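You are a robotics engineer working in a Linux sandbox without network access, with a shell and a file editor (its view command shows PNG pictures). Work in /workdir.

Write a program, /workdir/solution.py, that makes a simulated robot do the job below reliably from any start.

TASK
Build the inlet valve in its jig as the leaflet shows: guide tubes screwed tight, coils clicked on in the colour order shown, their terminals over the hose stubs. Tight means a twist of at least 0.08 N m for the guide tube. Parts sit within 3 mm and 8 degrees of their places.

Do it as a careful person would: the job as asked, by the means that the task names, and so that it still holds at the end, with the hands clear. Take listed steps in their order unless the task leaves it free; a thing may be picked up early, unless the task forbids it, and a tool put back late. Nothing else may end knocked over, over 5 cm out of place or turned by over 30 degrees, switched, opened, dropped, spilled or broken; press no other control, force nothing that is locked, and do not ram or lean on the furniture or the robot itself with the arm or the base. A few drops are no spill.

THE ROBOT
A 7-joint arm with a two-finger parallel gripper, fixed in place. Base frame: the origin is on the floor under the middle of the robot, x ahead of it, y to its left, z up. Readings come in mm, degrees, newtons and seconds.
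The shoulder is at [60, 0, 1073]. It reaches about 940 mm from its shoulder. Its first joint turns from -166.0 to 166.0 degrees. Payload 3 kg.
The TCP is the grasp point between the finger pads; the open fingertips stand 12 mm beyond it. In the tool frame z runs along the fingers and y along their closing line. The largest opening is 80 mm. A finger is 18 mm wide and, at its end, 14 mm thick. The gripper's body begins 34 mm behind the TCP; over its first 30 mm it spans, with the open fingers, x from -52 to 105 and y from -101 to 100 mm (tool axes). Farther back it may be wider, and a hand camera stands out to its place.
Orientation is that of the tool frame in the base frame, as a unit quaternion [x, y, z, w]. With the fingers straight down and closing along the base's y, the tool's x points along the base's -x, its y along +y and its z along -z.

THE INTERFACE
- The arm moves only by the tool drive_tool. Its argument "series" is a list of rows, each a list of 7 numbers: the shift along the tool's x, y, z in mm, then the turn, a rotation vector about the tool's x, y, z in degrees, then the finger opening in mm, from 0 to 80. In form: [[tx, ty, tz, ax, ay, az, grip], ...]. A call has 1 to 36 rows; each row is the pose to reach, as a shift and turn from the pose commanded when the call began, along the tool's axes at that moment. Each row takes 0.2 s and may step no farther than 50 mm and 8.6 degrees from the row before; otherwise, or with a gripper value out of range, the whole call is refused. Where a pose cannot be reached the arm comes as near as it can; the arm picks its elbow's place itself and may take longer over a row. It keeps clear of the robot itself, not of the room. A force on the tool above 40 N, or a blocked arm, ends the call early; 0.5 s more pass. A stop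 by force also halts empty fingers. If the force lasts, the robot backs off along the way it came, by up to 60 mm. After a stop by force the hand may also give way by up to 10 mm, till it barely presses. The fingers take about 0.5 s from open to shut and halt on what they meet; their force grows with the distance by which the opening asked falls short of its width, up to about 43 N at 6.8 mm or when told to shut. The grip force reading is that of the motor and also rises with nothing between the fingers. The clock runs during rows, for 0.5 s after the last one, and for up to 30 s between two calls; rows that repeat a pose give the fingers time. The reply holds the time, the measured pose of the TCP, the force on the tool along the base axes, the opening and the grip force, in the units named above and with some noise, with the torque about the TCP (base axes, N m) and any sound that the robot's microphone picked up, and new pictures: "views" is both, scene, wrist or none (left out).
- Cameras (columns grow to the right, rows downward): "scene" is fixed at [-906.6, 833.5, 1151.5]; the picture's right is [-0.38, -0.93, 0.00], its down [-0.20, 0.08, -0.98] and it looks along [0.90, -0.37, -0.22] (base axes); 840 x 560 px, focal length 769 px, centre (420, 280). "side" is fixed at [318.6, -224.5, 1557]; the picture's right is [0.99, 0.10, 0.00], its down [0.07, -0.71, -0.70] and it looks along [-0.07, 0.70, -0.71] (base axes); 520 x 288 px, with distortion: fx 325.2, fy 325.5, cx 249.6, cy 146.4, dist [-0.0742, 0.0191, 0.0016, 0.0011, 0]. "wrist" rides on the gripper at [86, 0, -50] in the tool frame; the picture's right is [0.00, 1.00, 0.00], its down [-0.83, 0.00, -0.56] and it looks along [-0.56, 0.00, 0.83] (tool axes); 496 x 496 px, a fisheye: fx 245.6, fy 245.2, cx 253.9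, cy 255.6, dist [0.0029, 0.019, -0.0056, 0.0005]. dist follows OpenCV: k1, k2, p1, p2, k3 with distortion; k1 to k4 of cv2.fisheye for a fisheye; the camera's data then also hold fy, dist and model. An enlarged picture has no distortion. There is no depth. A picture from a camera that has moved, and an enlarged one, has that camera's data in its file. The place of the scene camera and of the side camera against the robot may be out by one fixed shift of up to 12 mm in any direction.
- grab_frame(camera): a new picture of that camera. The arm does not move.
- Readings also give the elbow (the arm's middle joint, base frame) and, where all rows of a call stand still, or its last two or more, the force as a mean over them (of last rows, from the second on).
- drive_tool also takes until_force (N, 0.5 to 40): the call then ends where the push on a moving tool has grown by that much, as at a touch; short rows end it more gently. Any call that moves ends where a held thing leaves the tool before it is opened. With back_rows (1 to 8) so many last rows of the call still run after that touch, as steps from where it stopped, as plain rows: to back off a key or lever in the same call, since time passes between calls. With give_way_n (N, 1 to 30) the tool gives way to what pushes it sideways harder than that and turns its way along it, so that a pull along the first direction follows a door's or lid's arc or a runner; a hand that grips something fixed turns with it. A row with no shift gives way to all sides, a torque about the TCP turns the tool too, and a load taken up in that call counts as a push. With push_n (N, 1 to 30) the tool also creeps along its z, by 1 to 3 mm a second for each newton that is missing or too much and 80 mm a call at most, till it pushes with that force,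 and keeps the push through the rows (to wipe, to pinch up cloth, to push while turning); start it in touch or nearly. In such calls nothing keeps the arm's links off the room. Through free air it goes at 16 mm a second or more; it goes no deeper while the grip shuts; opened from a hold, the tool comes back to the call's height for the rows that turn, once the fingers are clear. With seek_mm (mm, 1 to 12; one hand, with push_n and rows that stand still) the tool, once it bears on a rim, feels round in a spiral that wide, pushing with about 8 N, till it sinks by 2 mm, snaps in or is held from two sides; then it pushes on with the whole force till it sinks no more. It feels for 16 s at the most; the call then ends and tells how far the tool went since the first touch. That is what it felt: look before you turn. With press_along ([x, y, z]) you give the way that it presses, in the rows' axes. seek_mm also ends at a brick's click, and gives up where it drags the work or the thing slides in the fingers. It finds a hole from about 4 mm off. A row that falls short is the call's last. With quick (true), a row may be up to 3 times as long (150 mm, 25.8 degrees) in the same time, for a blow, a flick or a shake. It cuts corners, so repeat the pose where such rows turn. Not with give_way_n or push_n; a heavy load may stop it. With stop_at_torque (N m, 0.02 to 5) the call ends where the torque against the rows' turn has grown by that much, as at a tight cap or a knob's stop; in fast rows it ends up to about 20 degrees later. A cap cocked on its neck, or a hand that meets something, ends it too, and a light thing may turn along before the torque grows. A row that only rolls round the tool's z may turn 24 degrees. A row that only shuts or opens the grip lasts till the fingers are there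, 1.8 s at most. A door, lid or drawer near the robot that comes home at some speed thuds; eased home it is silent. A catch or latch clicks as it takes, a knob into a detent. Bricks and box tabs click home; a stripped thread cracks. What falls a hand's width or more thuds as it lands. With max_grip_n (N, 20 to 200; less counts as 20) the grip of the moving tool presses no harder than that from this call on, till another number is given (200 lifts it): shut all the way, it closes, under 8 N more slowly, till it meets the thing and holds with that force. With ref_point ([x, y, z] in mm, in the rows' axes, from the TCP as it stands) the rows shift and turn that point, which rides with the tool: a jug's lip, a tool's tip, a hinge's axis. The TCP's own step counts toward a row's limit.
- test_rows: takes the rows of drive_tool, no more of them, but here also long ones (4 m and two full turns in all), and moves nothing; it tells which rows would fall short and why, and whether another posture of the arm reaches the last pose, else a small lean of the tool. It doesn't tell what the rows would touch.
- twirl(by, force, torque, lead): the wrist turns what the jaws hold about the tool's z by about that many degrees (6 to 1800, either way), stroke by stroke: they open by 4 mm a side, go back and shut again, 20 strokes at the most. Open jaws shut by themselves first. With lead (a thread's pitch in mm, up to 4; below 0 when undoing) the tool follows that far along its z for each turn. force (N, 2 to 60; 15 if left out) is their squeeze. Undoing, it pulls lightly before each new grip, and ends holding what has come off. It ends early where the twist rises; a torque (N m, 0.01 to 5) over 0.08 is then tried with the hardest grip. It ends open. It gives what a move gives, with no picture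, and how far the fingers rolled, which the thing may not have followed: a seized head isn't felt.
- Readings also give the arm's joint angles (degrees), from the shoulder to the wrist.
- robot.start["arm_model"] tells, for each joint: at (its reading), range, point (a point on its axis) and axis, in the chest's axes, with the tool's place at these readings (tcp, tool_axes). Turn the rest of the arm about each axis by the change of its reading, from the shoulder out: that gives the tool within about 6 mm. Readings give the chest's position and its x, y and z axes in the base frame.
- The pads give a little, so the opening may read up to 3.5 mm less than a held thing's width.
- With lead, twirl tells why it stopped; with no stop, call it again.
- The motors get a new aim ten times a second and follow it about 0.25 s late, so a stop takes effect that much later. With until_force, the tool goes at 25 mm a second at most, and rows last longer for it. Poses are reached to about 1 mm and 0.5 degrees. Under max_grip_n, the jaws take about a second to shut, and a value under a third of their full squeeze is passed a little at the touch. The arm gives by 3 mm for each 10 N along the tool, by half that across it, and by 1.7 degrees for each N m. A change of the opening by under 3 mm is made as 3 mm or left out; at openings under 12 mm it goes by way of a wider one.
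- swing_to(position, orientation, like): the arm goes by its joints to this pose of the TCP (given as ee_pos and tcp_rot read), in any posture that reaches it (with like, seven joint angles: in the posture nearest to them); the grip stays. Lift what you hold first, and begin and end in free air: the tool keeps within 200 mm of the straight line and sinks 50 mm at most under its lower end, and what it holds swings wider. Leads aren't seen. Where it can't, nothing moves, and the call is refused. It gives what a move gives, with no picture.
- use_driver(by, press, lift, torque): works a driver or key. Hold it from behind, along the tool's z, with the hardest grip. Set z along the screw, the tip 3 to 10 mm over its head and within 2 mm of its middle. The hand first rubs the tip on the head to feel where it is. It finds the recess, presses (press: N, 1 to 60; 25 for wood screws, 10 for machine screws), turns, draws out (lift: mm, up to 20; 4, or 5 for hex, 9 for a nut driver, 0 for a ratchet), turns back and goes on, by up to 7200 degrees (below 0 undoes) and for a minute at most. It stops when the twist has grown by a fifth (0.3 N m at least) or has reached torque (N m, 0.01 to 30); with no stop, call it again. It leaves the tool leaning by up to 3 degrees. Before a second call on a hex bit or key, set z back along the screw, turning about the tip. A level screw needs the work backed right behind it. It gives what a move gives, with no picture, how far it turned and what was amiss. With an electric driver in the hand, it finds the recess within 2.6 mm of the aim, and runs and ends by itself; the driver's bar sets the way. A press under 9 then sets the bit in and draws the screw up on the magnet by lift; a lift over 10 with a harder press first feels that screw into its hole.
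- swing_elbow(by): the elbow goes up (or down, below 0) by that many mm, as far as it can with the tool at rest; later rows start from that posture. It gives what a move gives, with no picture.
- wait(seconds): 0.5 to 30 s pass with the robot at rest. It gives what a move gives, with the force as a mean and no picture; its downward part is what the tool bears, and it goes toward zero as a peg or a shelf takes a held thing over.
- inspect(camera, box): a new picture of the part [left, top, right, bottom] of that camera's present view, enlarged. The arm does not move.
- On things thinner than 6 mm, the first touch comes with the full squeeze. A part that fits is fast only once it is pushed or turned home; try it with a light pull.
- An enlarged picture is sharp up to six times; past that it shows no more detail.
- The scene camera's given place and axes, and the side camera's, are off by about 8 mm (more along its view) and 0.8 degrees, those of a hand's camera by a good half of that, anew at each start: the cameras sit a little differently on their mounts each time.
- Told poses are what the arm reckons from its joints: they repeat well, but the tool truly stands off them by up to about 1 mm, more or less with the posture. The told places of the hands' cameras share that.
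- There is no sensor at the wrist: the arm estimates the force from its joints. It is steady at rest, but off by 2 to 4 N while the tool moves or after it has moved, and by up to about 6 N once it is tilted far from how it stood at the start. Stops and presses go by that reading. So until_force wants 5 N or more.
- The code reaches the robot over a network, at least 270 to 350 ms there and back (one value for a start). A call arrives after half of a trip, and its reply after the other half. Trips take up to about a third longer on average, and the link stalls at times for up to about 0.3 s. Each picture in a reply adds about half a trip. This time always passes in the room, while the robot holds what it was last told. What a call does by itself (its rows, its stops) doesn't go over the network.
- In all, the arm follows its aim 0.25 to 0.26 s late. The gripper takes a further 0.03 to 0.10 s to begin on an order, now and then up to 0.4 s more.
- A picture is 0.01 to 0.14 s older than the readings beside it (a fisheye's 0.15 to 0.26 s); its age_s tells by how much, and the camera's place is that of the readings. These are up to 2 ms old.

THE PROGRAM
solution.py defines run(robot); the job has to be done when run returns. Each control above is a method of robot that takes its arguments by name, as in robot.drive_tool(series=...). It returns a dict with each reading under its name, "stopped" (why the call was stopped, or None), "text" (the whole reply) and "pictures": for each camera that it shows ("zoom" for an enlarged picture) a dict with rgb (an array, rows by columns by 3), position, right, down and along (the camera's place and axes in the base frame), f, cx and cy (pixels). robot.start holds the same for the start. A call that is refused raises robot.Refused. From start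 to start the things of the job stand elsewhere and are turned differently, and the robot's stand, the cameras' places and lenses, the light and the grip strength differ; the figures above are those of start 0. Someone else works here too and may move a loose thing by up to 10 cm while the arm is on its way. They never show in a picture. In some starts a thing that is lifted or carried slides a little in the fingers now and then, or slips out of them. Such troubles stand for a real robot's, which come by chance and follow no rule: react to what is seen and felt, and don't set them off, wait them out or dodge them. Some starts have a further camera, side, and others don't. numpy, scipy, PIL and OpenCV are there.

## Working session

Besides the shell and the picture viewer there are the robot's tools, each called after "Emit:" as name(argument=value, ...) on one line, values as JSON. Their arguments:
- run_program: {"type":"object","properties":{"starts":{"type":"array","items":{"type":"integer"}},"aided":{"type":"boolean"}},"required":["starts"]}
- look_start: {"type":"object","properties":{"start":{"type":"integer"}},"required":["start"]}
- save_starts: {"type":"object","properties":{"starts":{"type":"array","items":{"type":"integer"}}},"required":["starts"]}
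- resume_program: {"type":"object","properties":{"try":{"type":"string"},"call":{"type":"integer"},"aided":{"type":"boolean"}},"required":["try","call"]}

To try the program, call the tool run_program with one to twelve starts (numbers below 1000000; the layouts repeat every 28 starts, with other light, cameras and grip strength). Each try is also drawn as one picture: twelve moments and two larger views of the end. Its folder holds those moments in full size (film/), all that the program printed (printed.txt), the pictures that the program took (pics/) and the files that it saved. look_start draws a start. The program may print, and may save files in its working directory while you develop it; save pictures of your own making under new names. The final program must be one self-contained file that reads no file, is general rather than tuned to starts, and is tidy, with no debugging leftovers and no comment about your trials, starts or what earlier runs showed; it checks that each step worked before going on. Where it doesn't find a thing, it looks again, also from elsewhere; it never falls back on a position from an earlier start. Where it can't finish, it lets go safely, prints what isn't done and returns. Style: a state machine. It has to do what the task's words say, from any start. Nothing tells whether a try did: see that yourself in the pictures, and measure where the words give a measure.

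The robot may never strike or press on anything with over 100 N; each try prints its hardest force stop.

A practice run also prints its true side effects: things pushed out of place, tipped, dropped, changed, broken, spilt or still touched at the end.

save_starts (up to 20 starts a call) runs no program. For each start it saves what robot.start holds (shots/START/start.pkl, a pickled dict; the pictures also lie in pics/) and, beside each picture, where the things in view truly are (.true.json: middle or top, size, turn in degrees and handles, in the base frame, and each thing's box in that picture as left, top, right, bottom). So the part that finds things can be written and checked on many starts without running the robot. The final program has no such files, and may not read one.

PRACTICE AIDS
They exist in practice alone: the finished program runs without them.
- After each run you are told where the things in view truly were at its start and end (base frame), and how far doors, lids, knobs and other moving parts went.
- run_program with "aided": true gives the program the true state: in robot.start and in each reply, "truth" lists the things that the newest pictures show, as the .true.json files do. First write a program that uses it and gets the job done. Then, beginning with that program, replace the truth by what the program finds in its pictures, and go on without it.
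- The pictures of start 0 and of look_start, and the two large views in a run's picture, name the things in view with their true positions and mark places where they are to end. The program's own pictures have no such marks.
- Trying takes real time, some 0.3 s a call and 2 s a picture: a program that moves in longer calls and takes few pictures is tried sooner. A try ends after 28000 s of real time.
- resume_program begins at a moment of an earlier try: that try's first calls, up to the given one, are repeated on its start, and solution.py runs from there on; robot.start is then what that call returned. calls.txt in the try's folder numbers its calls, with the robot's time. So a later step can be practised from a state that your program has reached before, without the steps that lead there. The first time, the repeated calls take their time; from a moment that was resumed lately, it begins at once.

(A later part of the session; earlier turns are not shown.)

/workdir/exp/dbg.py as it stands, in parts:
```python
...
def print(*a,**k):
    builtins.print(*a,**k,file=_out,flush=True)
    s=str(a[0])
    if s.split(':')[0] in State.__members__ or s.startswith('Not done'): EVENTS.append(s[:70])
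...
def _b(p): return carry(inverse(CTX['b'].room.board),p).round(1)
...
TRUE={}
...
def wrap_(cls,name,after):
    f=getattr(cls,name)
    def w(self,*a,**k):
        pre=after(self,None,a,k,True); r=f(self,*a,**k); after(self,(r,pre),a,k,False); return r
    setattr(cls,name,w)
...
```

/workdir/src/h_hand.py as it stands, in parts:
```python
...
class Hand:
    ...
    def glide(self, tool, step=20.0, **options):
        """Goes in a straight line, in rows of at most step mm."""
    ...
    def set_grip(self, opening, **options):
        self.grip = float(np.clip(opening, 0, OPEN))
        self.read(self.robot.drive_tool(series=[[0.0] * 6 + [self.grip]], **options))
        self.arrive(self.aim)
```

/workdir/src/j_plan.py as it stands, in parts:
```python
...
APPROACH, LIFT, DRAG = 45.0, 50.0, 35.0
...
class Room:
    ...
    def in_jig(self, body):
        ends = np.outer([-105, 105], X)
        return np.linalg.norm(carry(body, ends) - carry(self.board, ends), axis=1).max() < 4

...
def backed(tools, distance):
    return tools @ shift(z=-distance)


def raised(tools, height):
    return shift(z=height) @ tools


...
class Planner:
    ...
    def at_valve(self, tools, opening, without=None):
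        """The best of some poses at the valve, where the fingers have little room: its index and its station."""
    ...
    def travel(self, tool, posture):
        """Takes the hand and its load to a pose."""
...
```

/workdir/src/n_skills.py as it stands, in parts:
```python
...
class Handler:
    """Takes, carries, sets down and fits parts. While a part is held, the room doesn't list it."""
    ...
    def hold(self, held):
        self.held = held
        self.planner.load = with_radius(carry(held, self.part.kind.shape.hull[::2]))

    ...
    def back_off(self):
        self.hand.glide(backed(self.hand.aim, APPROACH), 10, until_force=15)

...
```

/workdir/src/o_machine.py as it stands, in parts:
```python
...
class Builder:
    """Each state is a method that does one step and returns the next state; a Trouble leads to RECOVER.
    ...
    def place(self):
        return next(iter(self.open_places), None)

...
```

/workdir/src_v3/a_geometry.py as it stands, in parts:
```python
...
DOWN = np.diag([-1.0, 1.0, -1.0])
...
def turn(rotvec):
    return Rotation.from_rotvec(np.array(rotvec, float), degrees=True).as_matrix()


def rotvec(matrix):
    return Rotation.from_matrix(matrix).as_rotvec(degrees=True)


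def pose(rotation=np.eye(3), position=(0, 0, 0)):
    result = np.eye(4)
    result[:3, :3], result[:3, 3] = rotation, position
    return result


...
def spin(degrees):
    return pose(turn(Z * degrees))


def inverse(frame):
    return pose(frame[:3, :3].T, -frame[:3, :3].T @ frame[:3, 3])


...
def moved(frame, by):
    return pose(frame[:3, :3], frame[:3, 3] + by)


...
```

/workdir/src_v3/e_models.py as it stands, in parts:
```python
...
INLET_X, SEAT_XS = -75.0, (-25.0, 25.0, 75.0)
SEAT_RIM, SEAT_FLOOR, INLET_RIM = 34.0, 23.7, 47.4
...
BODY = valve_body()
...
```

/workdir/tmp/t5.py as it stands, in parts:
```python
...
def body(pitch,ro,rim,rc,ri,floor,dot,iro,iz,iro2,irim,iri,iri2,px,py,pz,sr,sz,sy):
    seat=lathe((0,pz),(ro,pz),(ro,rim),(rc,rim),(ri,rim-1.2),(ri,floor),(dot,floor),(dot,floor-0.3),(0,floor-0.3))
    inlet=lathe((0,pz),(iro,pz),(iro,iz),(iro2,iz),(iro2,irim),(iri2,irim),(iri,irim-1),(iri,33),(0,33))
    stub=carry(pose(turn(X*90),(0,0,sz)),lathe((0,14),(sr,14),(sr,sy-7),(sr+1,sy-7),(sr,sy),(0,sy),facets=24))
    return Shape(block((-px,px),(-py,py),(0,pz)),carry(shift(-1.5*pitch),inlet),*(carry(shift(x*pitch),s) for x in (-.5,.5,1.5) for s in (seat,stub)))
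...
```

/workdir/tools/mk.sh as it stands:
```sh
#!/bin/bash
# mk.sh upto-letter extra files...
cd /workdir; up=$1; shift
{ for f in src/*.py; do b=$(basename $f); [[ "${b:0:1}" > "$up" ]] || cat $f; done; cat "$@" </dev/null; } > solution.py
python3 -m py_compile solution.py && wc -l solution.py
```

```bash
cd /workdir; cat src/l_eyes.py src/m_finder.py src/g_room.py src/h_hand.py
```

```text
# ---------------------------------------------------------------------------------------------------------------------
# Looking about
# ---------------------------------------------------------------------------------------------------------------------

CALIBRATION_SIGHTS = ((0, 55, 260), (0, 34, 200), (0, 2, 220), (-80, 34, 210), (80, 34, 210), (170, 30, 220))
ROLLS = (70, -70, 40, -40)


class Eyes:
    """Takes the hand camera to places and looks."""

    def __init__(self, hand, room, planner):
        self.hand, self.room, self.planner = hand, room, planner

    def look(self, point, radius, without=None):
        """A picture of a place, knowing what may hide things in it."""
        view = self.hand.look(point, radius)
        view.blockers += [(part.kind.shape, part.frame) for part in self.room.parts
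                          if part is not without and view.inside(view.project(part.middle), -150)]
        view.blockers += [(BODY, self.room.body), (SLAB, self.room.board), (LEAFLET, self.room.leaflet)]
        return view

    def look_twice(self, point, radius, without=None):
        """Pictures of a place with the hand rolled about its axis, if there is room for that, and as it stands."""
        hand, start, views = self.hand, self.hand.aim, []
        low, high, now = hand.kinematics.low[6], hand.kinematics.high[6], hand.posture[6]
        for roll in sorted(ROLLS, key=lambda roll: abs(now + roll - (low + high) / 2) - 3 * abs(roll)):
            way = np.array([start @ spin(roll * share) for share in np.linspace(0.1, 1, 10)])
            if low + 15 < now + roll < high - 15 and self.planner.margins(way, hand.opening).min() > 2:
                hand.glide(way[-1])
                views.append(self.look(point, radius, without))
                hand.glide(start)
                break
        return views + [self.look(point, radius, without)]

    def go_to_sight(self, point, distance, yaw, pitch):
        """Points the camera at a place from about the given side; tells whether it got there."""
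        out = heading(self.room.board[:3, 1])
        changes = grid([0, 20, -20, 40, -40], [0, 10, -10])
        tools = np.array([self.hand.aimed(point, distance, out + yaw + a, pitch + b) for a, b in changes])
        postures, costs = self.planner.reach(tools)
        costs += np.abs(changes).sum(1) / 10 + tightness(self.planner.margins(tools, OPEN) - 8)
        for k in np.argsort(costs)[:min(3, np.isfinite(costs).sum())]:
            with suppress(NoWay):
                self.planner.travel(tools[k], postures[k])
                return True
        return False

    def views(self, point, radius, distance, count, without=None, shun=(), side=np.zeros(3)):
        """Pictures of a place from directions well apart, away from those of the shunned views and toward a side."""
        tools, postures, costs, sights = self.planner.viewpoints(point, distance, without)
        views = []
        while len(views) < count:
            total = costs + np.abs(postures - self.hand.posture).max(1) / 200 - 5 * sights @ side
            for others, apart, weight in ((views, 38, 0.25), (shun, 30, 0.1)):
                for view in others:
                    between = np.degrees(np.arccos(np.clip(sights @ unit(view.eye - point), -1, 1)))
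                    total += weight * np.maximum(apart - between, 0)
            k = total.argmin()
            if np.isinf(total[k]):
                break
            costs[k] = np.inf
            with suppress(NoWay):
                self.planner.travel(tools[k], postures[k])
                views.append(self.look(point, radius, without))
        return views

    def find_body(self, yaw, pitch):
        """Finds the board's edges and the valve body from above; tells whether the body showed."""
        room = self.room
        if not self.go_to_sight(room.board[:3, 3], 400, yaw, pitch):
            return False
        board = settle_board(room.board, self.hand.look(room.board[:3, 3], 520))
        board, score = locate_body(board, [self.hand.look(carry(board, BODY.middle), 130)], 14)
        if score > 0.4:
            room.board = board
            room.move_body(board)
        return score > 0.4

    def survey_body(self):
        """Measures the valve body from all round, be it in its jig or on the jig's rim; tells whether it showed."""
        room = self.room
        views = self.views(carry(room.body, BODY.middle), 125, 270, 3)
        if not views:
            return False
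        for view in views:
            view.blockers = view.blockers[:1]
        starts = (room.board, room.body, locate_body(raised(room.board, 5), views, 14)[0])
        body = max((fit(BODY, start, views, (4, 2.5, 1.5, 0.8, 0.5)) for start in starts),
                   key=lambda fitted: evidence(BODY, fitted, views))
        if room.in_jig(body):
            body = fit(BODY, room.board, views, (2, 1.2, 0.7, 0.5), LEVEL)
        seen = support(BODY, body, views) > 0.3
        if seen:
            room.move_body(body)
        return seen

    def find_leaflet(self, yaw):
        """Finds the leaflet's pose; tells whether it showed."""
        board = self.room.board
        if not self.go_to_sight(carry(board, [0, 260, 130]), 430, yaw, 52):
            return False
        view = self.hand.look(carry(board, [0, 250, 110]), 420)
        leaflet = fit(LEAFLET, search_leaflet(board, [view]), [view], (14, 10, 6, 4, 2))
        seen = support(LEAFLET, leaflet, [view], 1.5) > 0.55
        if seen:
            self.room.leaflet = leaflet
        return seen

    def read_leaflet(self, yaw):
        """The coils' colours in the leaflet's order, or None."""
        panel = carry(self.room.leaflet, PANEL)
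        if not self.go_to_sight(panel, 330, yaw, 50):
            return None
        return read_colours(self.room.leaflet, self.hand.look(panel, 70))

    def calibrate(self):
        """Finds how the hand camera sits, from sights of the valve body; tells whether they agree."""
        hand, room = self.hand, self.room
        views, frames = [], []
        for yaw, pitch, distance in CALIBRATION_SIGHTS:
            if self.go_to_sight(carry(room.body, BODY.middle), distance, yaw, pitch):
                view = hand.look(carry(room.body, BODY.middle), 115)
                frame, score = locate_body(room.body, [view], 24 if yaw else 14)
                if score > 0.4:
                    views.append(view)
                    frames.append(frame)
        if len(views) < 4:
            return False
        rows = np.concatenate([np.c_[np.eye(3), -view.frame[:3, :3]] for view in views])
        solution = np.linalg.lstsq(rows, np.concatenate([frame[:3, 3] for frame in frames]), rcond=None)[0]
        correction = hand.correction @ shift(*solution[3:])
        for view in views:
            view.frame = view.told @ correction
        body = pose(frames[1][:3, :3], solution[:3])
        body, hand.correction = calibrate(BODY, body, views, correction, (3, 2, 1.2, 0.8, 0.5))
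        room.board = room.body = body
        return min(support(BODY, body, [view]) for view in views) > 0.35

    def centre_camera(self):
        """Refines the calibration for close work: as the hand rolls about its axis, the body must seem to stay put."""
        hand, room, planner = self.hand, self.room, self.planner
        for height in (90, 120, 150, 180):
            tools = np.array([room.body @ spin(yaw) @ pose(DOWN, Z * height) for yaw in range(0, 360, 15)])
            if planner.margins(tools, hand.opening).min() > 2:
                break
        postures, costs = planner.reach(tools)
        k = (costs + np.abs(postures[:, 6] - (hand.kinematics.low[6] + hand.kinematics.high[6]) / 2) / 10).argmin()
        planner.travel(tools[k], postures[k])
        rows, places = [], []
        for roll in (-135, -45, 45, 135):
            hand.glide(tools[k] @ spin(roll))
            body = fit(BODY, room.body, [self.look(carry(room.body, Z * SEAT_RIM), 80)], (2, 1.2, 0.7, 0.5), LEVEL)
            rows.append(np.c_[np.eye(2), -hand.tool[:2, :2]])
            places.append(body[:2, 3])
        off = np.linalg.lstsq(np.concatenate(rows), np.concatenate(places), rcond=None)[0][2:]
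        hand.correction = inverse(MOUNT) @ shift(*off) @ hand.camera


SPOTS = grid(np.arange(-540, 541, PATCH), np.arange(-160, 321, PATCH), [0])
WIDE_TILES = grid(np.arange(-344, 345, 172), [-92, 102], [0])
FIXTURE_TILES = grid([-80, 0, 80], [-5], [0]), grid([-270, -190], [0], [0])
CLOSE_TILES = grid(np.arange(-480, 481, 120), [-130, -10, 110, 230], [0])


class Finder:
    """Finds parts on the board and the table."""

    def __init__(self, eyes, room):
        self.eyes, self.room = eyes, room

    def locate(self, part, span):
        """Looks at a part from close by and takes its pose; tells whether it is there."""
        kind, radius = part.kind, part.kind.shape.radius + 25
        views = self.eyes.views(part.middle, radius, 190, 2, part)
        if not views:
            return False
        frame, score = Recogniser(part, views, self.room).locate(span)
        if score < 0.6 * kind.least_support:
            return False
        front = -frame[:3, 1] * (kind is COILS)
        unseen_front = kind is COILS and max(front @ unit(view.eye - part.middle) for view in views) < 0.1
        if unseen_front or score < kind.least_support + 0.1 or kind.flips(frame) % 1 or len(views) < 2:
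            views += self.eyes.views(part.middle, radius, 190, 1, part, views, front)
            part.frame = frame if score > kind.least_support else part.frame
            frame, score = Recogniser(part, views, self.room).locate(span)
        if score < kind.least_support or part.colour and colour_of(Part(kind, frame), views) != part.colour:
            return False
        part.frame = frame
        return True

    def sweep(self, wanted, tiles, radius, distance, spare, lodged=False):
        """Looks over some tiles for the wanted parts, following up a few false suggestions for each kind."""
        room, views = self.room, []
        for tile in tiles:
            views += self.eyes.views(carry(room.board, tile), radius, distance, 2 + (len(tiles) < 4))
        covered = np.linalg.norm(SPOTS[:, None] - tiles, axis=2).min(1) < radius
        search = Search(views, room, carry(room.board, SPOTS[covered]), lodged)
        for (kind, colour), count in wanted.items():
            rejected = []
            for frame in search.suggestions(kind, colour):
                part = Part(kind, frame, colour)
                if room.taken(part) or any(np.linalg.norm(part.middle - spot) < 8 for spot in rejected):
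                    continue
                if self.locate(part, 12 if colour else 8) and not room.taken(part):
                    room.parts.append(part)
                    count -= 1
                else:
                    rejected.append(part.middle)
                if not count or len(rejected) > spare:
                    break

    def sweeps(self, hint):
        """Sweeps over the board, beginning where a missing part was last thought to be, if anywhere."""
        if hint is not None:
            middle = carry(inverse(self.room.board), hint) * [1, 1, 0]
            yield middle[None], 150, 340, 2
            yield from ((tiles, 105, 230, 3, True) for tiles in FIXTURE_TILES
                        if np.linalg.norm(tiles - middle, axis=1).min() < 110)
        yield WIDE_TILES, 150, 340, 7
        yield from ((tiles, 105, 230, 5, True) for tiles in FIXTURE_TILES)

    def close_sweeps(self, hint):
        """Sweeps from close by over the board and the table round it."""
        places = carry(self.room.board, CLOSE_TILES)
        order = np.argsort(np.linalg.norm(places - (self.room.board[:3, 3] if hint is None else hint), axis=1))
        for group in np.array_split(order[nearest(self.room.others(), places[order] + 80 * Z) > 2], 5):
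            yield CLOSE_TILES[group], 105, 250, 3

    def find(self, needed, sweeps):
        """Searches till the room knows as many loose parts as needed of each kind and colour."""
        for sweep in sweeps:
            missing = needed - Counter((part.kind, part.colour) for part in self.room.parts
                                       if not part.fitted and not part.doubtful)
            if not missing:
                break
            self.sweep(missing, *sweep)

    def review(self, point):
        """Looks at the loose parts round a point once more and forgets those that are gone."""
        for part in list(self.room.parts):
            if not part.fitted and np.linalg.norm(part.middle - point) < 100 and not self.locate(part, 16):
                self.room.parts.remove(part)


# ---------------------------------------------------------------------------------------------------------------------
# Clearances
# ---------------------------------------------------------------------------------------------------------------------


@dataclass
class Solid:
    """A box, or a cylinder along its z, for clearance checks."""
    frame: np.ndarray
    half: tuple
    round: bool = False

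    def placed(self, frame):
        return Solid(frame @ self.frame, self.half, self.round)

    def distance(self, points):
        x, y, z = np.abs(np.tensordot(self.frame[:3, :3].T, points - self.frame[:3, 3], (1, -1)))
        if self.round:
            x, y = np.hypot(x, y), -np.inf
        x, y, z = x - self.half[0], y - self.half[1], z - self.half[2]
        outside = np.sqrt(np.maximum(x, 0) ** 2 + np.maximum(y, 0) ** 2 + np.maximum(z, 0) ** 2)
        return outside + np.minimum(np.maximum(np.maximum(x, y), z), 0)


def box(xs, ys, zs):
    ends = np.array([xs, ys, zs], float)
    return Solid(shift(*ends.mean(1)), tuple(np.abs(np.diff(ends)[:, 0]) / 2))


def drum(radius, low, high, x=0.0):
    return Solid(shift(x, 0, (low + high) / 2), (radius, radius, (high - low) / 2), True)


def nearest(solids, points):
    """The distance from each point to the nearest of the solids."""
    return np.min([solid.distance(points) for solid in solids], 0)


def skin(xs, ys, zs, step):
    """Points on the faces of a box."""
    points = grid(*(np.linspace(a, b, int(np.ceil(abs(b - a) / step)) + 1) for a, b in (xs, ys, zs)))
    return points[((points == points.min(0)) | (points == points.max(0))).any(1)]


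def with_radius(points, radius=0.0):
    return np.c_[points, np.full(len(points), radius)]


FINGER_TIP, PAD_TOP, PAD_HALF = 12.0, -5.0, 9.0
PAD_POINTS = skin((-PAD_HALF, PAD_HALF), (0, 14), (PAD_TOP, FINGER_TIP), 4.7)
SHANK_POINTS = np.concatenate([skin((-10, 10), (low, high), (z, z), 5) for z, low, high in
                               ((-9, 6, 17), (-14, 8, 21), (-20, 11, 25), (-27, 11, 25))])
CAMERA_POINTS = carry(pose(turn(Y * -34.2), (92, 0, -69)), skin((-13.5, 13.5), (-13.5, 13.5), (-13, 13), 9))
PALM_POINTS = with_radius(skin((-19, 19), (-101, 101), (-34, -34), 10))
HAND_POINTS = np.concatenate([
    PALM_POINTS,
    with_radius(grid([0], np.linspace(-82, 82, 11), [-53]), 20),
    with_radius(grid([0], np.linspace(-72, 72, 7), [-80, -110]), 31),
    with_radius(skin((-52, -30), (-25, 25), (-50, -90), 12)),
    with_radius(CAMERA_POINTS),
    with_radius(np.array([[45.0, 0, -92], [65, 0, -83]]), 9),
    with_radius(grid([0], [0], [-115, -140, -165]), 47),
])
HAND_CORNERS = HAND_POINTS[np.unique((sphere_points(400) @ HAND_POINTS[:, :3].T + HAND_POINTS[:, 3]).argmax(1))]


def finger_points(opening):
    one = np.concatenate([PAD_POINTS, SHANK_POINTS]) + Y * opening / 2
    return with_radius(np.concatenate([one, one * [1, -1, 1]]))


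def pad_corners(opening):
    return with_radius(grid([-PAD_HALF, 0, PAD_HALF], np.outer([-1, 1], opening / 2 + np.array([0, 7, 14])).ravel(),
                            [0, FINGER_TIP]))


def hand_points(opening):
    return np.concatenate([finger_points(opening), HAND_POINTS])


def clearance(solids, points, radii):
    """The least distance from each set of spheres to the solids."""
    least = np.full(len(points), 60.0)
    if not len(points):
        return least
    middles = points.mean(1)
    extents = (np.linalg.norm(points - middles[:, None], axis=2) + radii).max(1)
    for solid in solids:
        near = solid.distance(middles) - extents < least
        if near.any():
            least[near] = np.minimum(least[near], (solid.distance(points[near]) - radii).min(1))
    return least


def tool_clearance(solids, tools, spheres):
    """The same for spheres that ride with each tool pose."""
    batches = np.array_split(tools, len(tools) // 1000 + 1)
    return np.concatenate([clearance(solids, spheres[:, :3] @ batch[:, :3, :3].transpose(0, 2, 1)
                                     + batch[:, None, :3, 3], spheres[:, 3]) for batch in batches])


def arm_clearance(kinematics, solids, postures):
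    """How far the wrist and the forearm stay from the solids, and the wrist and the hand from the robot's column."""
    points, axes, tools = kinematics.forward(postures)
    elbow, wrist, last = points[:, 3], points[:, 5], tools[:, :3, 3] - 207 * tools[:, :3, 2]
    spheres = [(last, 56), (last - 35 * tools[:, :3, 2], 52), (wrist, 60), (elbow, 85)]
    spheres += [(wrist + side * 65 * axes[:, 5] - back * axes[:, 4], 56) for side in (-1, 1) for back in (0, 80)]
    spheres += [(wrist + share * (elbow - wrist), 72) for share in (0.4, 0.7)]
    centres, radii = np.stack([centre for centre, _ in spheres], 1), np.array([radius for _, radius in spheres])
    column = [drum(95, -360, 90).placed(shift(*kinematics.shoulder))]
    return np.min([clearance(solids, centres, radii), clearance(column, centres[:, :3], radii[:3]),
                   tool_clearance(column, tools, HAND_POINTS[::6])], axis=0)


# ---------------------------------------------------------------------------------------------------------------------
# The robot
# ---------------------------------------------------------------------------------------------------------------------

CAMERA_LEAN = 34.19
MOUNT = pose(turn(Y * -CAMERA_LEAN) @ turn(Z * 90), (86.0, 0.0, -50.2))
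OPEN = 80.0


class Trouble(Exception):
    """A step did not work."""


class NoWay(Trouble):
    """The arm did not get to a pose; another one may do."""


class Dropped(Trouble):
    """The held part has left the fingers."""


class Astray(Trouble):
    """The valve body doesn't show in its jig."""


def finger_blockers(opening):
    """The hand as the hand camera sees it."""
    fingers = [block((-9.5, 9.5), sorted((side * (opening / 2 + a), side * (opening / 2 + b))), zs)
               for side in (-1, 1) for a, b, zs in ((-0.5, 15, (-6, 12.5)), (7, 21, (-16, -6)), (9, 26, (-34, -16)))]
    return Shape(*fingers, block((-21, 21), (-102, 102), (-90, -33)), step=100)


class Hand:
    """The robot's controls, with all poses in the frame of the hand camera's pictures."""

    def __init__(self, robot):
        self.robot = robot
        self.kinematics = Kinematics(robot.start)
        self.lens = View(robot.start["pictures"]["wrist"])
        self.correction = np.eye(4)
        self.biases = [np.zeros(3)]
        self.grip, self.least_opening, self.sounds = OPEN, -np.inf, []
        self.read(robot.start)
        self.aim = self.tool

    @property
    def bias(self):
        """The steady difference between the tool's place in the pictures and in the readings."""
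        return np.mean(self.biases[1:][-20:] or self.biases, 0)

    @property
    def camera(self):
        return MOUNT @ self.correction

    def read(self, reply):
        self.reply = reply
        self.reading = np.array(reply["ee_pos"], float)
        self.tool = pose(Rotation.from_quat(reply["tcp_rot"]).as_matrix(), self.reading + self.bias)
        self.posture = np.array(reply["joint angles"], float)
        self.opening = reply["opening"]
        self.stopped = reply["stopped"]
        if reply.get("heard"):
            self.sounds.append(reply["heard"])

    def look(self, point, radius):
        """An enlarged hand-camera picture that spans the given radius around a point, taken at rest."""
        if self.reading is not None:
            self.read(self.robot.wait(seconds=0.5))
            self.check_grip()
        lens = self.lens
        lens.frame = self.tool @ self.camera
        half = lens.focal[0] * np.arctan2(radius, np.linalg.norm(point - lens.eye))
        half = np.clip(half, lens.size.max() / 12, lens.size.min() / 2)
        middle = np.clip(lens.project(point), half, lens.size - half)
        reply = self.robot.inspect(camera="wrist", box=[*(middle - half).tolist(), *(middle + half).tolist()])
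        view = View(reply["pictures"]["zoom"], self.correction)
        told = view.told @ inverse(MOUNT)
        self.tool = pose(Rotation.from_matrix(told[:3, :3]).as_matrix(), told[:3, 3])
        if self.reading is not None:
            self.biases.append(self.tool[:3, 3] - self.reading)
            self.reading = None
        view.blockers = [(finger_blockers(self.opening), self.tool)]
        return view

    def aimed(self, point, distance, yaw, pitch):
        """The tool pose whose camera looks at a point, toward the yaw's heading and pitched up from straight down."""
        rotation = turn(Z * yaw) @ turn(Y * (CAMERA_LEAN - pitch)) @ DOWN
        return pose(rotation, point - rotation @ (self.camera[:3, 3] + distance * self.camera[:3, 2]))

    def swing(self, tool, posture):
        """Goes by the joints; tells whether the robot took the order."""
        try:
            self.read(self.robot.swing_to(position=(tool[:3, 3] - self.bias).tolist(), like=posture.tolist(),
                                          orientation=Rotation.from_matrix(tool[:3, :3]).as_quat().tolist()))
        except self.robot.Refused:
            return False
        self.arrive(tool)
        return True

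    def glide(self, tool, step=20.0, **options):
        """Goes in a straight line, in rows of at most step mm."""
        change = inverse(self.aim) @ tool
        row = np.r_[change[:3, 3], rotvec(change[:3, :3])]
        count = int(np.clip(np.ceil(max(np.linalg.norm(row[:3]) / step, np.linalg.norm(row[3:]) / 6)), 1, 36))
        rows = [[*(row * k / count).tolist(), float(self.grip)] for k in range(1, count + 1)]
        self.read(self.robot.drive_tool(series=rows, **options))
        self.arrive(tool)

    def arrive(self, tool):
        """Rows count from the commanded pose, which after a stop is where the tool stands."""
        self.aim = self.tool if self.stopped else tool
        self.check_grip()

    def check_grip(self):
        if self.opening < self.least_opening:
            self.least_opening = -np.inf
            raise Dropped("the part slipped out of the fingers")

    def feel(self, push, reach):
        """Feels for a hole under the held part and pushes it in."""
        self.read(self.robot.drive_tool(series=[[0.0] * 6 + [self.grip]] * 3, push_n=push, seek_mm=reach))
        self.arrive(self.tool)

    def twirl(self, by, force, torque, lead):
        """Turns what is between the jaws; tells why it stopped early, if it did."""
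        self.read(self.robot.twirl(by=by, force=force, torque=torque, lead=lead))
        self.aim, self.grip = self.tool, self.opening
        return self.stopped or ""

    def set_grip(self, opening, **options):
        self.grip = float(np.clip(opening, 0, OPEN))
        self.read(self.robot.drive_tool(series=[[0.0] * 6 + [self.grip]], **options))
        self.arrive(self.aim)
```

```bash
cd /workdir; cat exp/dbg.py exp/e13.py tools/pl.sh
```

```text
# ------------------------------------------------------------------ development logging
import resource,pickle,time,traceback,sys,builtins
np.set_printoptions(precision=2,suppress=True,linewidth=170)
LOG=[]; CTX={'state':'','b':None}; _out=open('log.txt','w'); EVENTS=[]
def print(*a,**k):
    builtins.print(*a,**k,file=_out,flush=True)
    s=str(a[0])
    if s.split(':')[0] in State.__members__ or s.startswith('Not done'): EVENTS.append(s[:70])
def _t():
    b=CTX['b']; return f"[{b.hand.reply['t']:.0f}]" if b else ''
def _b(p): return carry(inverse(CTX['b'].room.board),p).round(1)
def _things(r):
    t=r.get('truth') or []
    return t['things'] if isinstance(t,dict) else t
TRUE={}
_look=Hand.look
def look(self,point,radius):
    v=_look(self,point,radius); b=CTX['b']
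    names=[f.name for f in traceback.extract_stack()[:-1]]
    LOG.append(dict(tag=CTX['state']+':'+'/'.join(n for n in names[-5:] if n not in ('look','w','views','<genexpr>','run','state')),T=self.tool,rgb=cv2.imencode('.jpg',v.rgb,[1,97])[1],told=v.told,f=v.focal[0],c=v.centre,opening=self.opening,point=np.array(point),t=self.reply['t'],truth=TRUE.get('last'),
        corr=self.correction,posture=self.posture,body=b.room.body,board=b.room.board,leaflet=b.room.leaflet,parts=[(p.kind.name,p.frame,p.fitted,p is b.part) for p in b.room.parts],held=(b.handler.part.kind.name,b.handler.held,None) if b.handler.part else None))
    return v
Hand.look=look
def wrap_(cls,name,after):
    f=getattr(cls,name)
    def w(self,*a,**k):
        pre=after(self,None,a,k,True); r=f(self,*a,**k); after(self,(r,pre),a,k,False); return r
    setattr(cls,name,w)
def _read(self,reply,_f=Hand.read):
    _f(self,reply)
    if CTX['b'] and (reply['stopped'] or reply.get('heard')): print('     ',_t(),'stop:',reply['stopped'],'| heard',reply.get('heard'),'F',np.array(reply['ft_force']),'at',_b(self.tool[:3,3]),'open',self.opening,{k:v for k,v in reply.items() if k in('fingers rolled','strokes')})
Hand.read=_read
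def a_loc(s,r,a,k,pre):
    p=a[0]
    if pre: return p.middle
    print('   locate',p.colour or '',p.kind.name,_b(r[1]),'->',r[0],_b(p.middle) if r[0] else '','tilt',round(angle(p.frame[:3,2],Z)),'sup',CTX.pop('sups',None),f'#{len(LOG)}')
wrap_(Finder,'locate',a_loc)
wrap_(Recogniser,'locate',lambda s,r,a,k,pre: None if pre else CTX.setdefault('sups',[]).append(round(float(r[0][1]),2)))
wrap_(Finder,'sweep',lambda s,r,a,k,pre: print('  sweep',len(a[1]),a[1][0],a[5:],[(kd.name,c,n) for (kd,c),n in a[0].items()]) if pre else None)
_refit=refit
def refit(kind,frame,views):
    F=_refit(kind,frame,views); print('   refit',len(views),F[:3,3]-frame[:3,3],round(gap(F,frame)[1],1),np.array([support(kind.shape,F,[v]) for v in views]),f'#{len(LOG)}'); return F
_rih=refit_in_hand
def refit_in_hand(shape,frame,tool,view):
    F,sc=_rih(shape,frame,tool,view); D=inverse(tool)@F@inverse(frame)@tool
    print('   in hand',round(D[2,3],1),round(rotvec(D[:3,:3])[1],1),'sup',round(sc,2),'open',CTX['b'].hand.opening,f'#{len(LOG)}'); return F,sc
wrap_(Handler,'check_hold',lambda s,r,a,k,pre: None if pre or not r[0] else (print('   SLID'),EVENTS.append('slid')))
def a_body(s,r,a,k,pre):
    if pre: return s.room.body
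    d=inverse(r[1])@s.room.body; print('   body',d[:3,3],round(heading(d[:3,0]),2),round(support(BODY,s.room.body,a[0]),2),len(a[0]),f'#{len(LOG)}')
wrap_(Handler,'measure_body',a_body)
wrap_(Eyes,'centre_camera',lambda s,r,a,k,pre: s.hand.camera if pre else print('   centred by',(s.hand.camera-r[1])[:3,3]))
def a_ins(s,r,a,k,pre):
    if pre: return
    d=inverse(s.room.body@a[0].frame)@s.hand.tool@s.held; print('   inserted',d[:3,3],'F',s.hand.reply['ft_force'])
wrap_(Handler,'insert',a_ins)
def a_press(s,r,a,k,pre):
    if not pre: print('   pressed',a[0],(inverse(s.room.body)@s.hand.tool@s.held)[:3,3],s.hand.sounds)
wrap_(Handler,'press',a_press)
wrap_(Hand,'feel',lambda s,r,a,k,pre: (print('   FEEL from',_b(s.tool[:3,3])),CTX.__setitem__('feels',CTX.get('feels',0)+1)) if pre else print('   FEEL to',_b(s.tool[:3,3])))
def a_mis(s,r,a,k,pre):
    if pre: return
    p=a[0].part; d=inverse(s.room.body@a[0].frame)@p.frame; print('   misfit',np.round(r[0],1),d[:3,3],rotvec(d[:3,:3]).round(1),len(a[1]),'sup',round(support(p.kind.shape,p.frame,a[1]),2),'credit',round(Recogniser(p,a[1],s.room).credit(p.frame),2))
wrap_(Handler,'misfit',a_mis)
wrap_(Builder,'accept',lambda s,r,a,k,pre: str(s.place) if pre else print('Done:',r[1]) if r[0] else None)
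wrap_(Hand,'swing',lambda s,r,a,k,pre: None if pre or r[0] else print('   swing refused'))
for _s in State:
    if _s is not State.DONE:
        def _mk(n):
            f=getattr(Builder,n.lower())
            def state(self):
                CTX['b']=self; CTX['state']=n; x=''
                if time.time()-T0>3300: raise SystemExit
                if n in('RESTAGE','GRASP','DRAG'):
                    mv=self.move; x=f"{self.part.kind.name} {_b(self.part.middle)} tilt {angle(mv.frame[:3,2],Z):.0f} lean {angle(mv.station.tool[:3,2],-Z):.0f} w {mv.width:.0f}"+(f" to tilt {angle(mv.release[:3,2],Z):.0f}" if mv.release is not None else '')+('' if mv.firm else ' PINCH')+f" open {mv.station.opening:.0f}"+(f" stroke {mv.stroke@self.room.board[:3,:3]}" if mv.stroke is not None else '')
                if n not in('CHOOSE','RELEASE','VERIFY','INSERT','LOCATE'): print(_t(),n,x,f'(real {time.time()-T0:.0f})')
                return f(self)
            setattr(Builder,n.lower(),state)
        _mk(_s.name)
class Spy:
    def __init__(s,r): s.r=r
    def __getattr__(s,n): return getattr(s.r,n)
    def inspect(s,**k):
        r=s.r.inspect(**k); TRUE['last']=_things(r); return r
T0=time.time(); _run=run
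def run(robot):
    try: _run(Spy(robot))
    except SystemExit: EVENTS.append('Not done: TIMEOUT')
    except Exception: print(traceback.format_exc()); raise
    finally:
        pickle.dump(LOG,open('log.pkl','wb'))
        ev=[e for e in EVENTS if not e.startswith('Not done')]; nd=[e for e in EVENTS if e.startswith('Not done')]
        builtins.print('real',round(time.time()-T0),'cpu',round(time.process_time()),'MB',resource.getrusage(0).ru_maxrss//1024,'pics',len(LOG),'feels',CTX.get('feels',0),'not done',len(nd),nd[:1],ev.count('D'),[e for e in ev if e!='D' and 'slipped' not in e][:6],len(ev))

# deliberate drops near the body
_hover=Handler.hover; DROPPED=set(); RNG=np.random.default_rng(int(time.time()*1000)%100000)
def hover(self,place):
    if id(place) in DROPPED or RNG.random()>0.6: DROPPED.add(id(place)); return _hover(self,place)
    DROPPED.add(id(place)); frame=_hover(self,place); hand=self.hand; T=hand.aim
    a=RNG.uniform(0,2*np.pi); r=RNG.uniform(8,70); d=self.room.body[:3,:3]@np.array([r*np.cos(a),0.6*r*np.sin(a),0])
    hand.glide(moved(T,d*(1+15/r)+Z*12)); v=hand.aim[:3,:3].T@unit(-d)*12
    print('   DROP',place,'at',_b(hand.tool[:3,3]+unit(-d)*15)); EVENTS.append('D')
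    hand.read(hand.robot.drive_tool(series=[[*(v*k).tolist(),0,0,0,float(self.width+8 if k>0 else 0)] for k in (1,2,3)])); hand.aim=hand.tool
    hand.set_grip(0); raise Trouble('no drop?')
Handler.hover=hover
def _tr(self,_f=Builder.locate):
    r=self.hand.robot.grab_frame(camera='scene')
    print('     truth',[(t['name'],_b(t['centre']).round().tolist()) for t in _things(r) if self.part.kind.name in t['name'] and abs(_b(t['centre'])[0])<250 and abs(_b(t['centre'])[1])<120]) if isinstance(self.trouble,Dropped) and self.setbacks==1 else None
    return _f(self)
Builder.locate=_tr
#!/bin/bash
f=$(ls -d /workdir/runs/*_start$1 | tail -1)/log.txt
sed 's/stopped in row [0-9]*: the force on the tool changed by as much as was asked; the commanded pose now lies on the row.s line, as far along as the tool got/TOUCH/; s/chest position.*stopped/stopped/; s/; the commanded pose is now the measured one//' $f | cut -c1-${W:-200}
```

```bash
cd /workdir; cat src/f_scene.py src/e_models.py; grep -n "class Room" -A75 src/*.py | cut -d- -f3- | head -120
```

```text
# ---------------------------------------------------------------------------------------------------------------------
# Finding the board
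# ---------------------------------------------------------------------------------------------------------------------


def woodness(rgb):
    """From -1 for the table's colour to 1 for the board's, whatever the light."""
    red, green, blue = np.moveaxis(np.asarray(rgb, np.float32), -1, 0)
    return np.clip(((red - blue) / (red + green + blue + 20) - 0.03) / 0.04, -1, 1)


def search_board(views, shoulder):
    """The pose at which a wood-coloured rectangle with a dark border best explains the pictures, and its score."""
    cell, cells = 10.0, 200
    spots = (grid(np.arange(cells), np.arange(cells)).reshape(cells, cells, 2) - cells / 2) * cell
    kernels = []
    for yaw in range(0, 180, 5):
        beyond = (np.abs(spots @ turn(Z * yaw)[:2, :2]) - BOARD_HALF).max(-1)
        inner, border = beyond < 0, (beyond > 0) & (beyond < 45)
        kernels.append(np.fft.rfft2(np.fft.ifftshift(inner / inner.sum() - border / border.sum())))
    best = (-np.inf, None)
    woods = [cv2.GaussianBlur(woodness(view.rgb), (0, 0), 1.5) * (view.rgb.max(2) > 3) for view in views]
    for z in shoulder[2] - np.arange(160, 500, 20):
        points = np.dstack([spots + shoulder[:2], np.full((cells, cells), z)])
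        seen = 0
        for view, wood in zip(views, woods):
            pixels = view.project(points)
            seen = seen + sample(wood, pixels) * view.inside(pixels)
        spectrum = np.fft.rfft2(seen / len(views))
        for k, kernel in enumerate(kernels):
            score = np.fft.irfft2(spectrum * kernel)
            at = np.unravel_index(score.argmax(), score.shape)
            if score[at] > best[0]:
                best = (score[at], pose(turn(Z * 5 * k), points[at]))
    score, board = best
    if board[:3, 1] @ (board[:3, 3] - shoulder) < 0:
        board = board @ spin(180)
    return board, score


def settle_board(board, view):
    """The board's pose, kept level, from a picture that shows most of it."""
    yaws = np.array([turn(Z * yaw) @ board[:3, :3] for yaw in np.arange(-6, 6.1, 1.5)])
    best = (-1.0, board)
    for rise in range(-48, 49, 8):
        middles = np.tile(board[:3, 3] + Z * rise, (len(yaws), 1))
        offsets = grid(np.arange(-60, 61, 4), np.arange(-60, 61, 4), [0])
        scores = scan(BOARD, yaws, middles, offsets, [view], 4.0)
        if scores.max() > best[0]:
            best = (scores.max(), best_poses(BOARD, yaws, middles, offsets, scores, 1)[0])
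    return fit(BOARD, best[1], [view], (8, 5, 3), LEVEL)


def locate_body(guess, views, doubt):
    """The valve body's level pose within doubt mm of a guess, and its support."""
    yaws = np.array([turn(Z * yaw) @ guess[:3, :3] for yaw in (-1.5, 0, 1.5)])
    sight = unit(carry(guess, BODY.middle) - views[0].eye)
    middles = np.array([carry(guess, BODY.middle) + sight * depth for depth in np.linspace(-doubt, doubt, 5)])
    yaws, middles = np.repeat(yaws, len(middles), 0), np.tile(middles, (len(yaws), 1))
    steps = np.arange(-doubt, doubt + 0.1, 1.2)
    offsets = grid(steps, steps, [0]) @ views[0].frame[:3, :3].T
    scores = scan(BODY, yaws, middles, offsets, views, 0.8)
    fits = [fit(BODY, frame, views, (2, 1.2, 0.8), LEVEL) for frame in
            best_poses(BODY, yaws, middles, offsets, scores, 2)]
    return max(((frame, support(BODY, frame, views)) for frame in fits), key=lambda found: found[1])


def leaflet_pose(board, x, y, yaw):
    """The leaflet's frame: its origin in the middle of its lower edge, x along that edge, y up the page."""
    return board @ shift(x, y, 2 - BOARD_THICKNESS) @ spin(yaw) @ pose(turn(X * LEAFLET_LEAN))


def search_leaflet(board, views):
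    """The place behind the board at which a pale page with darker surroundings best explains the pictures."""
    page = grid(np.linspace(-203, 203, 12), np.linspace(12, 295, 8), [0])
    outward = 1.0 * (page == page.max(0)) - (page == page.min(0))
    page, around = page[outward.any(1)], (page + 24 * outward)[outward.any(1)]
    places = grid(np.arange(-220, 221, 8), np.arange(130, 310, 6))
    best = (-np.inf, None)
    pales = [np.log(cv2.GaussianBlur(view.rgb.min(2).astype(np.float32), (0, 0), 1.5) + 25) for view in views]
    for yaw in range(-24, 25, 3):
        slides = np.c_[places, np.zeros(len(places))] @ board[:3, :3].T
        inner, outer = (carry(leaflet_pose(board, 0, 0, yaw), points) + slides[:, None] for points in (page, around))
        score = 0
        for view, pale in zip(views, pales):
            a, b = view.project(inner), view.project(outer)
            step = np.clip(sample(pale, a) - sample(pale, b), -0.5, 0.5)
            score = score + (step * view.inside(a) * view.inside(b)).mean(1)
        if score.max() > best[0]:
            best = (score.max(), leaflet_pose(board, *places[score.argmax()], yaw))
    return best[1]


def read_colours(leaflet, view):
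    """The coils' colours from the inlet on, as the leaflet's view from above shows them, or None."""
    xs, ys = (np.arange(middle - half, middle + half, 0.5) for middle, half in zip(PANEL, (52, 24)))
    places = grid(xs, ys, [0]).reshape(len(xs), len(ys), 3)
    page = sample(view.rgb, view.project(carry(leaflet, places))).astype(np.float32)
    paper = page[page.sum(2) >= np.median(page.sum(2))].mean(0)
    centres = {}
    for colour, tint in tints(page * 200 / paper).items():
        labels = ndimage.label(tint > 0.5)[0]
        sizes = np.bincount(labels.ravel(), minlength=2)[1:]
        if sizes.max() < 100:
            return None
        centres[colour] = places[labels == sizes.argmax() + 1].mean(0)
    order = sorted(centres, key=lambda colour: np.linalg.norm(centres[colour] - centres["yellow"]))
    steps = np.diff([centres[colour] for colour in order], axis=0)
    return order[1:] if np.linalg.norm(steps - steps.mean(0), axis=1).max() < 6 else None


# ---------------------------------------------------------------------------------------------------------------------
# The things of the job. The board's frame has its origin in the middle of its top, x away from the inlet and y away
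# from the hose stubs; the valve body shares it. A part's frame has its origin under its middle and z up when fitted.
# ---------------------------------------------------------------------------------------------------------------------

BOARD_HALF = np.array([350.0, 130.0])
BOARD_THICKNESS = 14.0
BOARD = Shape(block((-350, 350), (-130, 130), (-0.1, 0)), step=6)
SLAB = Shape(block((-350, 350), (-130, 130), (-BOARD_THICKNESS, -1)), step=400)

INLET_X, SEAT_XS = -75.0, (-25.0, 25.0, 75.0)
SEAT_RIM, SEAT_FLOOR, INLET_RIM = 34.0, 23.7, 47.4


def valve_body():
    seat = lathe((0, 2), (16, 2), (16, SEAT_RIM), (12.45, SEAT_RIM), (12.45, SEAT_FLOOR), (1.7, SEAT_FLOOR),
                 (1.7, SEAT_FLOOR - 0.3), (0, SEAT_FLOOR - 0.3))
    inlet = lathe((0, 2), (14.9, 2), (14.9, 27.4), (13.2, 27.4), (13.2, INLET_RIM), (10.2, INLET_RIM), (10.2, 33),
                  (0, 33))
    stub = carry(pose(turn(X * 90), (0, 0, 12.2)),
                 lathe((0, 14), (5.5, 14), (5.5, 35.4), (6.5, 35.4), (5.5, 42.4), (0, 42.4), facets=20))
    pipe = carry(pose(turn(Y * 90), (0, 0, 12.5)), lathe((0, -75), (10.1, -75), (10.1, 75), (0, 75), facets=20))
    return Shape(block((-105, 105), (-24.8, 24.8), (0, 2.2)), pipe, carry(shift(INLET_X), inlet),
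                 *(carry(shift(x), solid) for x in SEAT_XS for solid in (seat, stub)))


def coil_shape():
    core = np.array([circle(7.7, 31), circle(7.7, 0), rounded_square(15.25, 6.3, 0), rounded_square(15.25, 6.3, 31),
                     circle(7.7, 31), circle(7.7, 30.99)])
    yoke = [block(xs, (-8.9, 8.9), (1.2, 30.2)) for xs in ((-16.5, -15.25), (15.25, 16.5))]
    terminals = [block((x - 0.4, x + 0.4), (-29.6, -20.5), (19.6, 26.3)) for x in (-5, 5)]
    return Shape(core, block((-9.9, 9.9), (-20.5, -15.25), (16.5, 29.2)), *yoke, *terminals)


BODY = valve_body()
STRAINER = Shape(lathe((0, 0), (8.8, 0), (9.9, 1.2), (9.9, 14), (0, 14)), block((-7.2, 7.2), (-2, 2), (14, 26.4)))
DIAPHRAGM = Shape(lathe((0, 0), (11.1, 0), (11.9, 0.8), (11.9, 3.6), (7.45, 3.6), (7.45, 18.7), (7.15, 19), (6.25, 19),
                        (5.3, 18.1), (5.3, 11.2), (0, 11.2)))
PLUNGER = Shape(lathe((0, 0), (3.85, 0), (5, 1.1), (5, 26.9), (3.85, 28), (0, 28)))
TUBE = Shape(lathe((0, 15), (8.2, 15), (8.2, 0.2), (11.9, 0.2), (11.9, 7.7), (15.3, 7.7), (15.3, 16.9), (14.4, 19.5),
                   (7.3, 19.5), (7.3, 52.7), (5.7, 54.4), (0, 54.4)))
COIL = coil_shape()

LEAFLET_LEAN, PANEL = 59.0, np.array([152.0, 68.0, 0.0])
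LEAFLET = Shape(block((-215, 215), (0, 307), (-0.1, 0)), step=6)


src/j_plan.py:43:class Room:
    """What is known of the workplace."""

    def __init__(self, board):
        self.board = self.body = board
        self.leaflet = None
        self.parts = []

    def move_body(self, body):
        """Takes a new measurement of the valve body, which its parts follow."""
        for part in self.parts:
            if part.fitted:
                part.frame = body @ inverse(self.body) @ part.frame
        self.body = body

    def in_jig(self, body):
        ends = np.outer([-105, 105], X)
        return np.linalg.norm(carry(body, ends) - carry(self.board, ends), axis=1).max() < 4

    def loose(self, kind, colour):
        return [part for part in self.parts if part.kind is kind and part.colour == colour and not part.fitted]

    def floors(self):
        return [solid.placed(self.board) for solid in FLOORS]

    def cores(self):
        """Those solids of the jig and the valve body that no part can be in."""
        return [solid.placed(self.board) for solid in JIG] + [solid.placed(self.body) for solid in BODY_CORE]

    def fixtures(self):
        """The rack, the jig, the valve body and the parts fitted to it."""
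        return [RACK.placed(self.board), *self.cores(), *(solid.placed(self.body) for solid in BODY_BORES),
                *(solid for part in self.parts if part.fitted for solid in part.solids)]

    def others(self, without=None):
        """The loose parts and what stands behind the board; till the leaflet is found, wherever that might."""
        solids = [solid for part in self.parts if part is not without and not part.fitted for solid in part.solids]
        behind = [BACK_OF_TABLE, *(LEAFLET_ZONE if self.leaflet is None else [])]
        solids += [solid.placed(self.board) for solid in behind]
        return solids if self.leaflet is None else solids + [LEAFLET_SOLID.placed(self.leaflet)]

    def things(self, without=None):
        return self.fixtures() + self.others(without)

    def solids(self, without=None):
        return self.floors() + self.things(without)

    def taken(self, part):
        """Whether a part would be in something known, other than an earlier part that it goes into or over."""
        fitted = [solid for other in self.parts if other.kind is part.kind for solid in other.solids]
        return nearest(self.cores() + self.others() + fitted, part.middle) < 2

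    def footing(self, kind, frame, without=None):
        """By how much a part at a pose would float above everything or sink into something."""
        points = carry(frame, kind.shape.hull)
        return max(-nearest(self.floors() + self.cores(), points).min(), nearest(self.solids(without), points).min())

    def beyond_rim(self, point):
        """How far a point is outside the board's outline; below 0 over the board."""
        return (np.abs(carry(inverse(self.board), point)[..., :2]) - BOARD_HALF).max(-1)

    def floor(self, point):
        """The height of the board or the table under a point."""
        return self.board[2, 3] - BOARD_THICKNESS * (self.beyond_rim(point) > 0)


def backed(tools, distance):
    return tools @ shift(z=-distance)


def raised(tools, height):
    return shift(z=height) @ tools


def lowest(tools, spheres):
    """The height of the lowest of some spheres that ride with each tool pose."""
```

```bash
cd /workdir; cat > exp/e14.py <<'EOF'

# test hooks: a wrong tilt on one insertion, and the body set on the jig's rim
RNG=np.random.default_rng(int(time.time()*1000)%100000)
TILT_AT=set(RNG.choice([7,8,9,10,11,12],2,replace=False).tolist()+[int(RNG.integers(0,7))]); BODY_AT={int(RNG.integers(1,13))}
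_ch=Handler.check_hold; _CT=CLEAR_TURN
def check_hold(self):
    global CLEAR_TURN
    CLEAR_TURN=_CT
    r=_ch(self); b=CTX['b']; k=b.places.index(b.place)
    if CTX['state']=='INSERT' and k in TILT_AT:
        TILT_AT.discard(k); t=RNG.choice([-9,-5.5,5.5,9]); CLEAR_TURN=12
        self.hold(pose(turn(Y*t))@self.held); print('   MISTILT',t,b.place); EVENTS.append(f'tilt{k}:{t}')
    return r
Handler.check_hold=check_hold
_choose=Builder.choose
def choose(self):
    global CLEAR_TURN
    CLEAR_TURN=_CT
    if self.place and not self.place.part and self.places.index(self.place) in BODY_AT:
        EVENTS.append(f'body{BODY_AT.pop()}'); hand,room=self.hand,self.room
        grips=np.array([pose(turn(Z*yaw)@DOWN,(INLET_X,0,INLET_RIM-5)) for yaw in (0,180)])
        k,st=self.planner.at_valve(room.body@grips,42); hand.set_grip(st.opening)
        self.planner.travel(backed(st.tool,APPROACH),st.posture); hand.glide(st.tool,3,until_force=10); hand.set_grip(0,max_grip_n=40)
        d=room.board[:3,:3]@np.array([RNG.uniform(-4,4),RNG.choice([-1,1])*RNG.uniform(2,5),0]); yaw=RNG.uniform(-2,2)
        hand.glide(raised(st.tool,12),1); T=moved(hand.aim,d)@spin(yaw); hand.glide(T,1); hand.glide(raised(T,-12),1,until_force=6)
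        print('   BODY SET AT',_b(hand.tool[:3,3]),d,yaw); hand.set_grip(st.opening); self.handler.back_off()
    return _choose(self)
Builder.choose=choose
def a_sb(s,r,a,k,pre):
    if pre: return
    d=inverse(s.room.board)@s.room.body; print('   survey body',r[0],d[:3,3],rotvec(d[:3,:3]).round(1),s.room.in_jig(s.room.body),[ (_b(t['centre']).tolist()) for t in TRUE['last'] if 'body' in t['name']])
wrap_(Eyes,'survey_body',a_sb)
EOF
tools/mk.sh z exp/dbg.py exp/e14.py
```

```text
2772 solution.py
```

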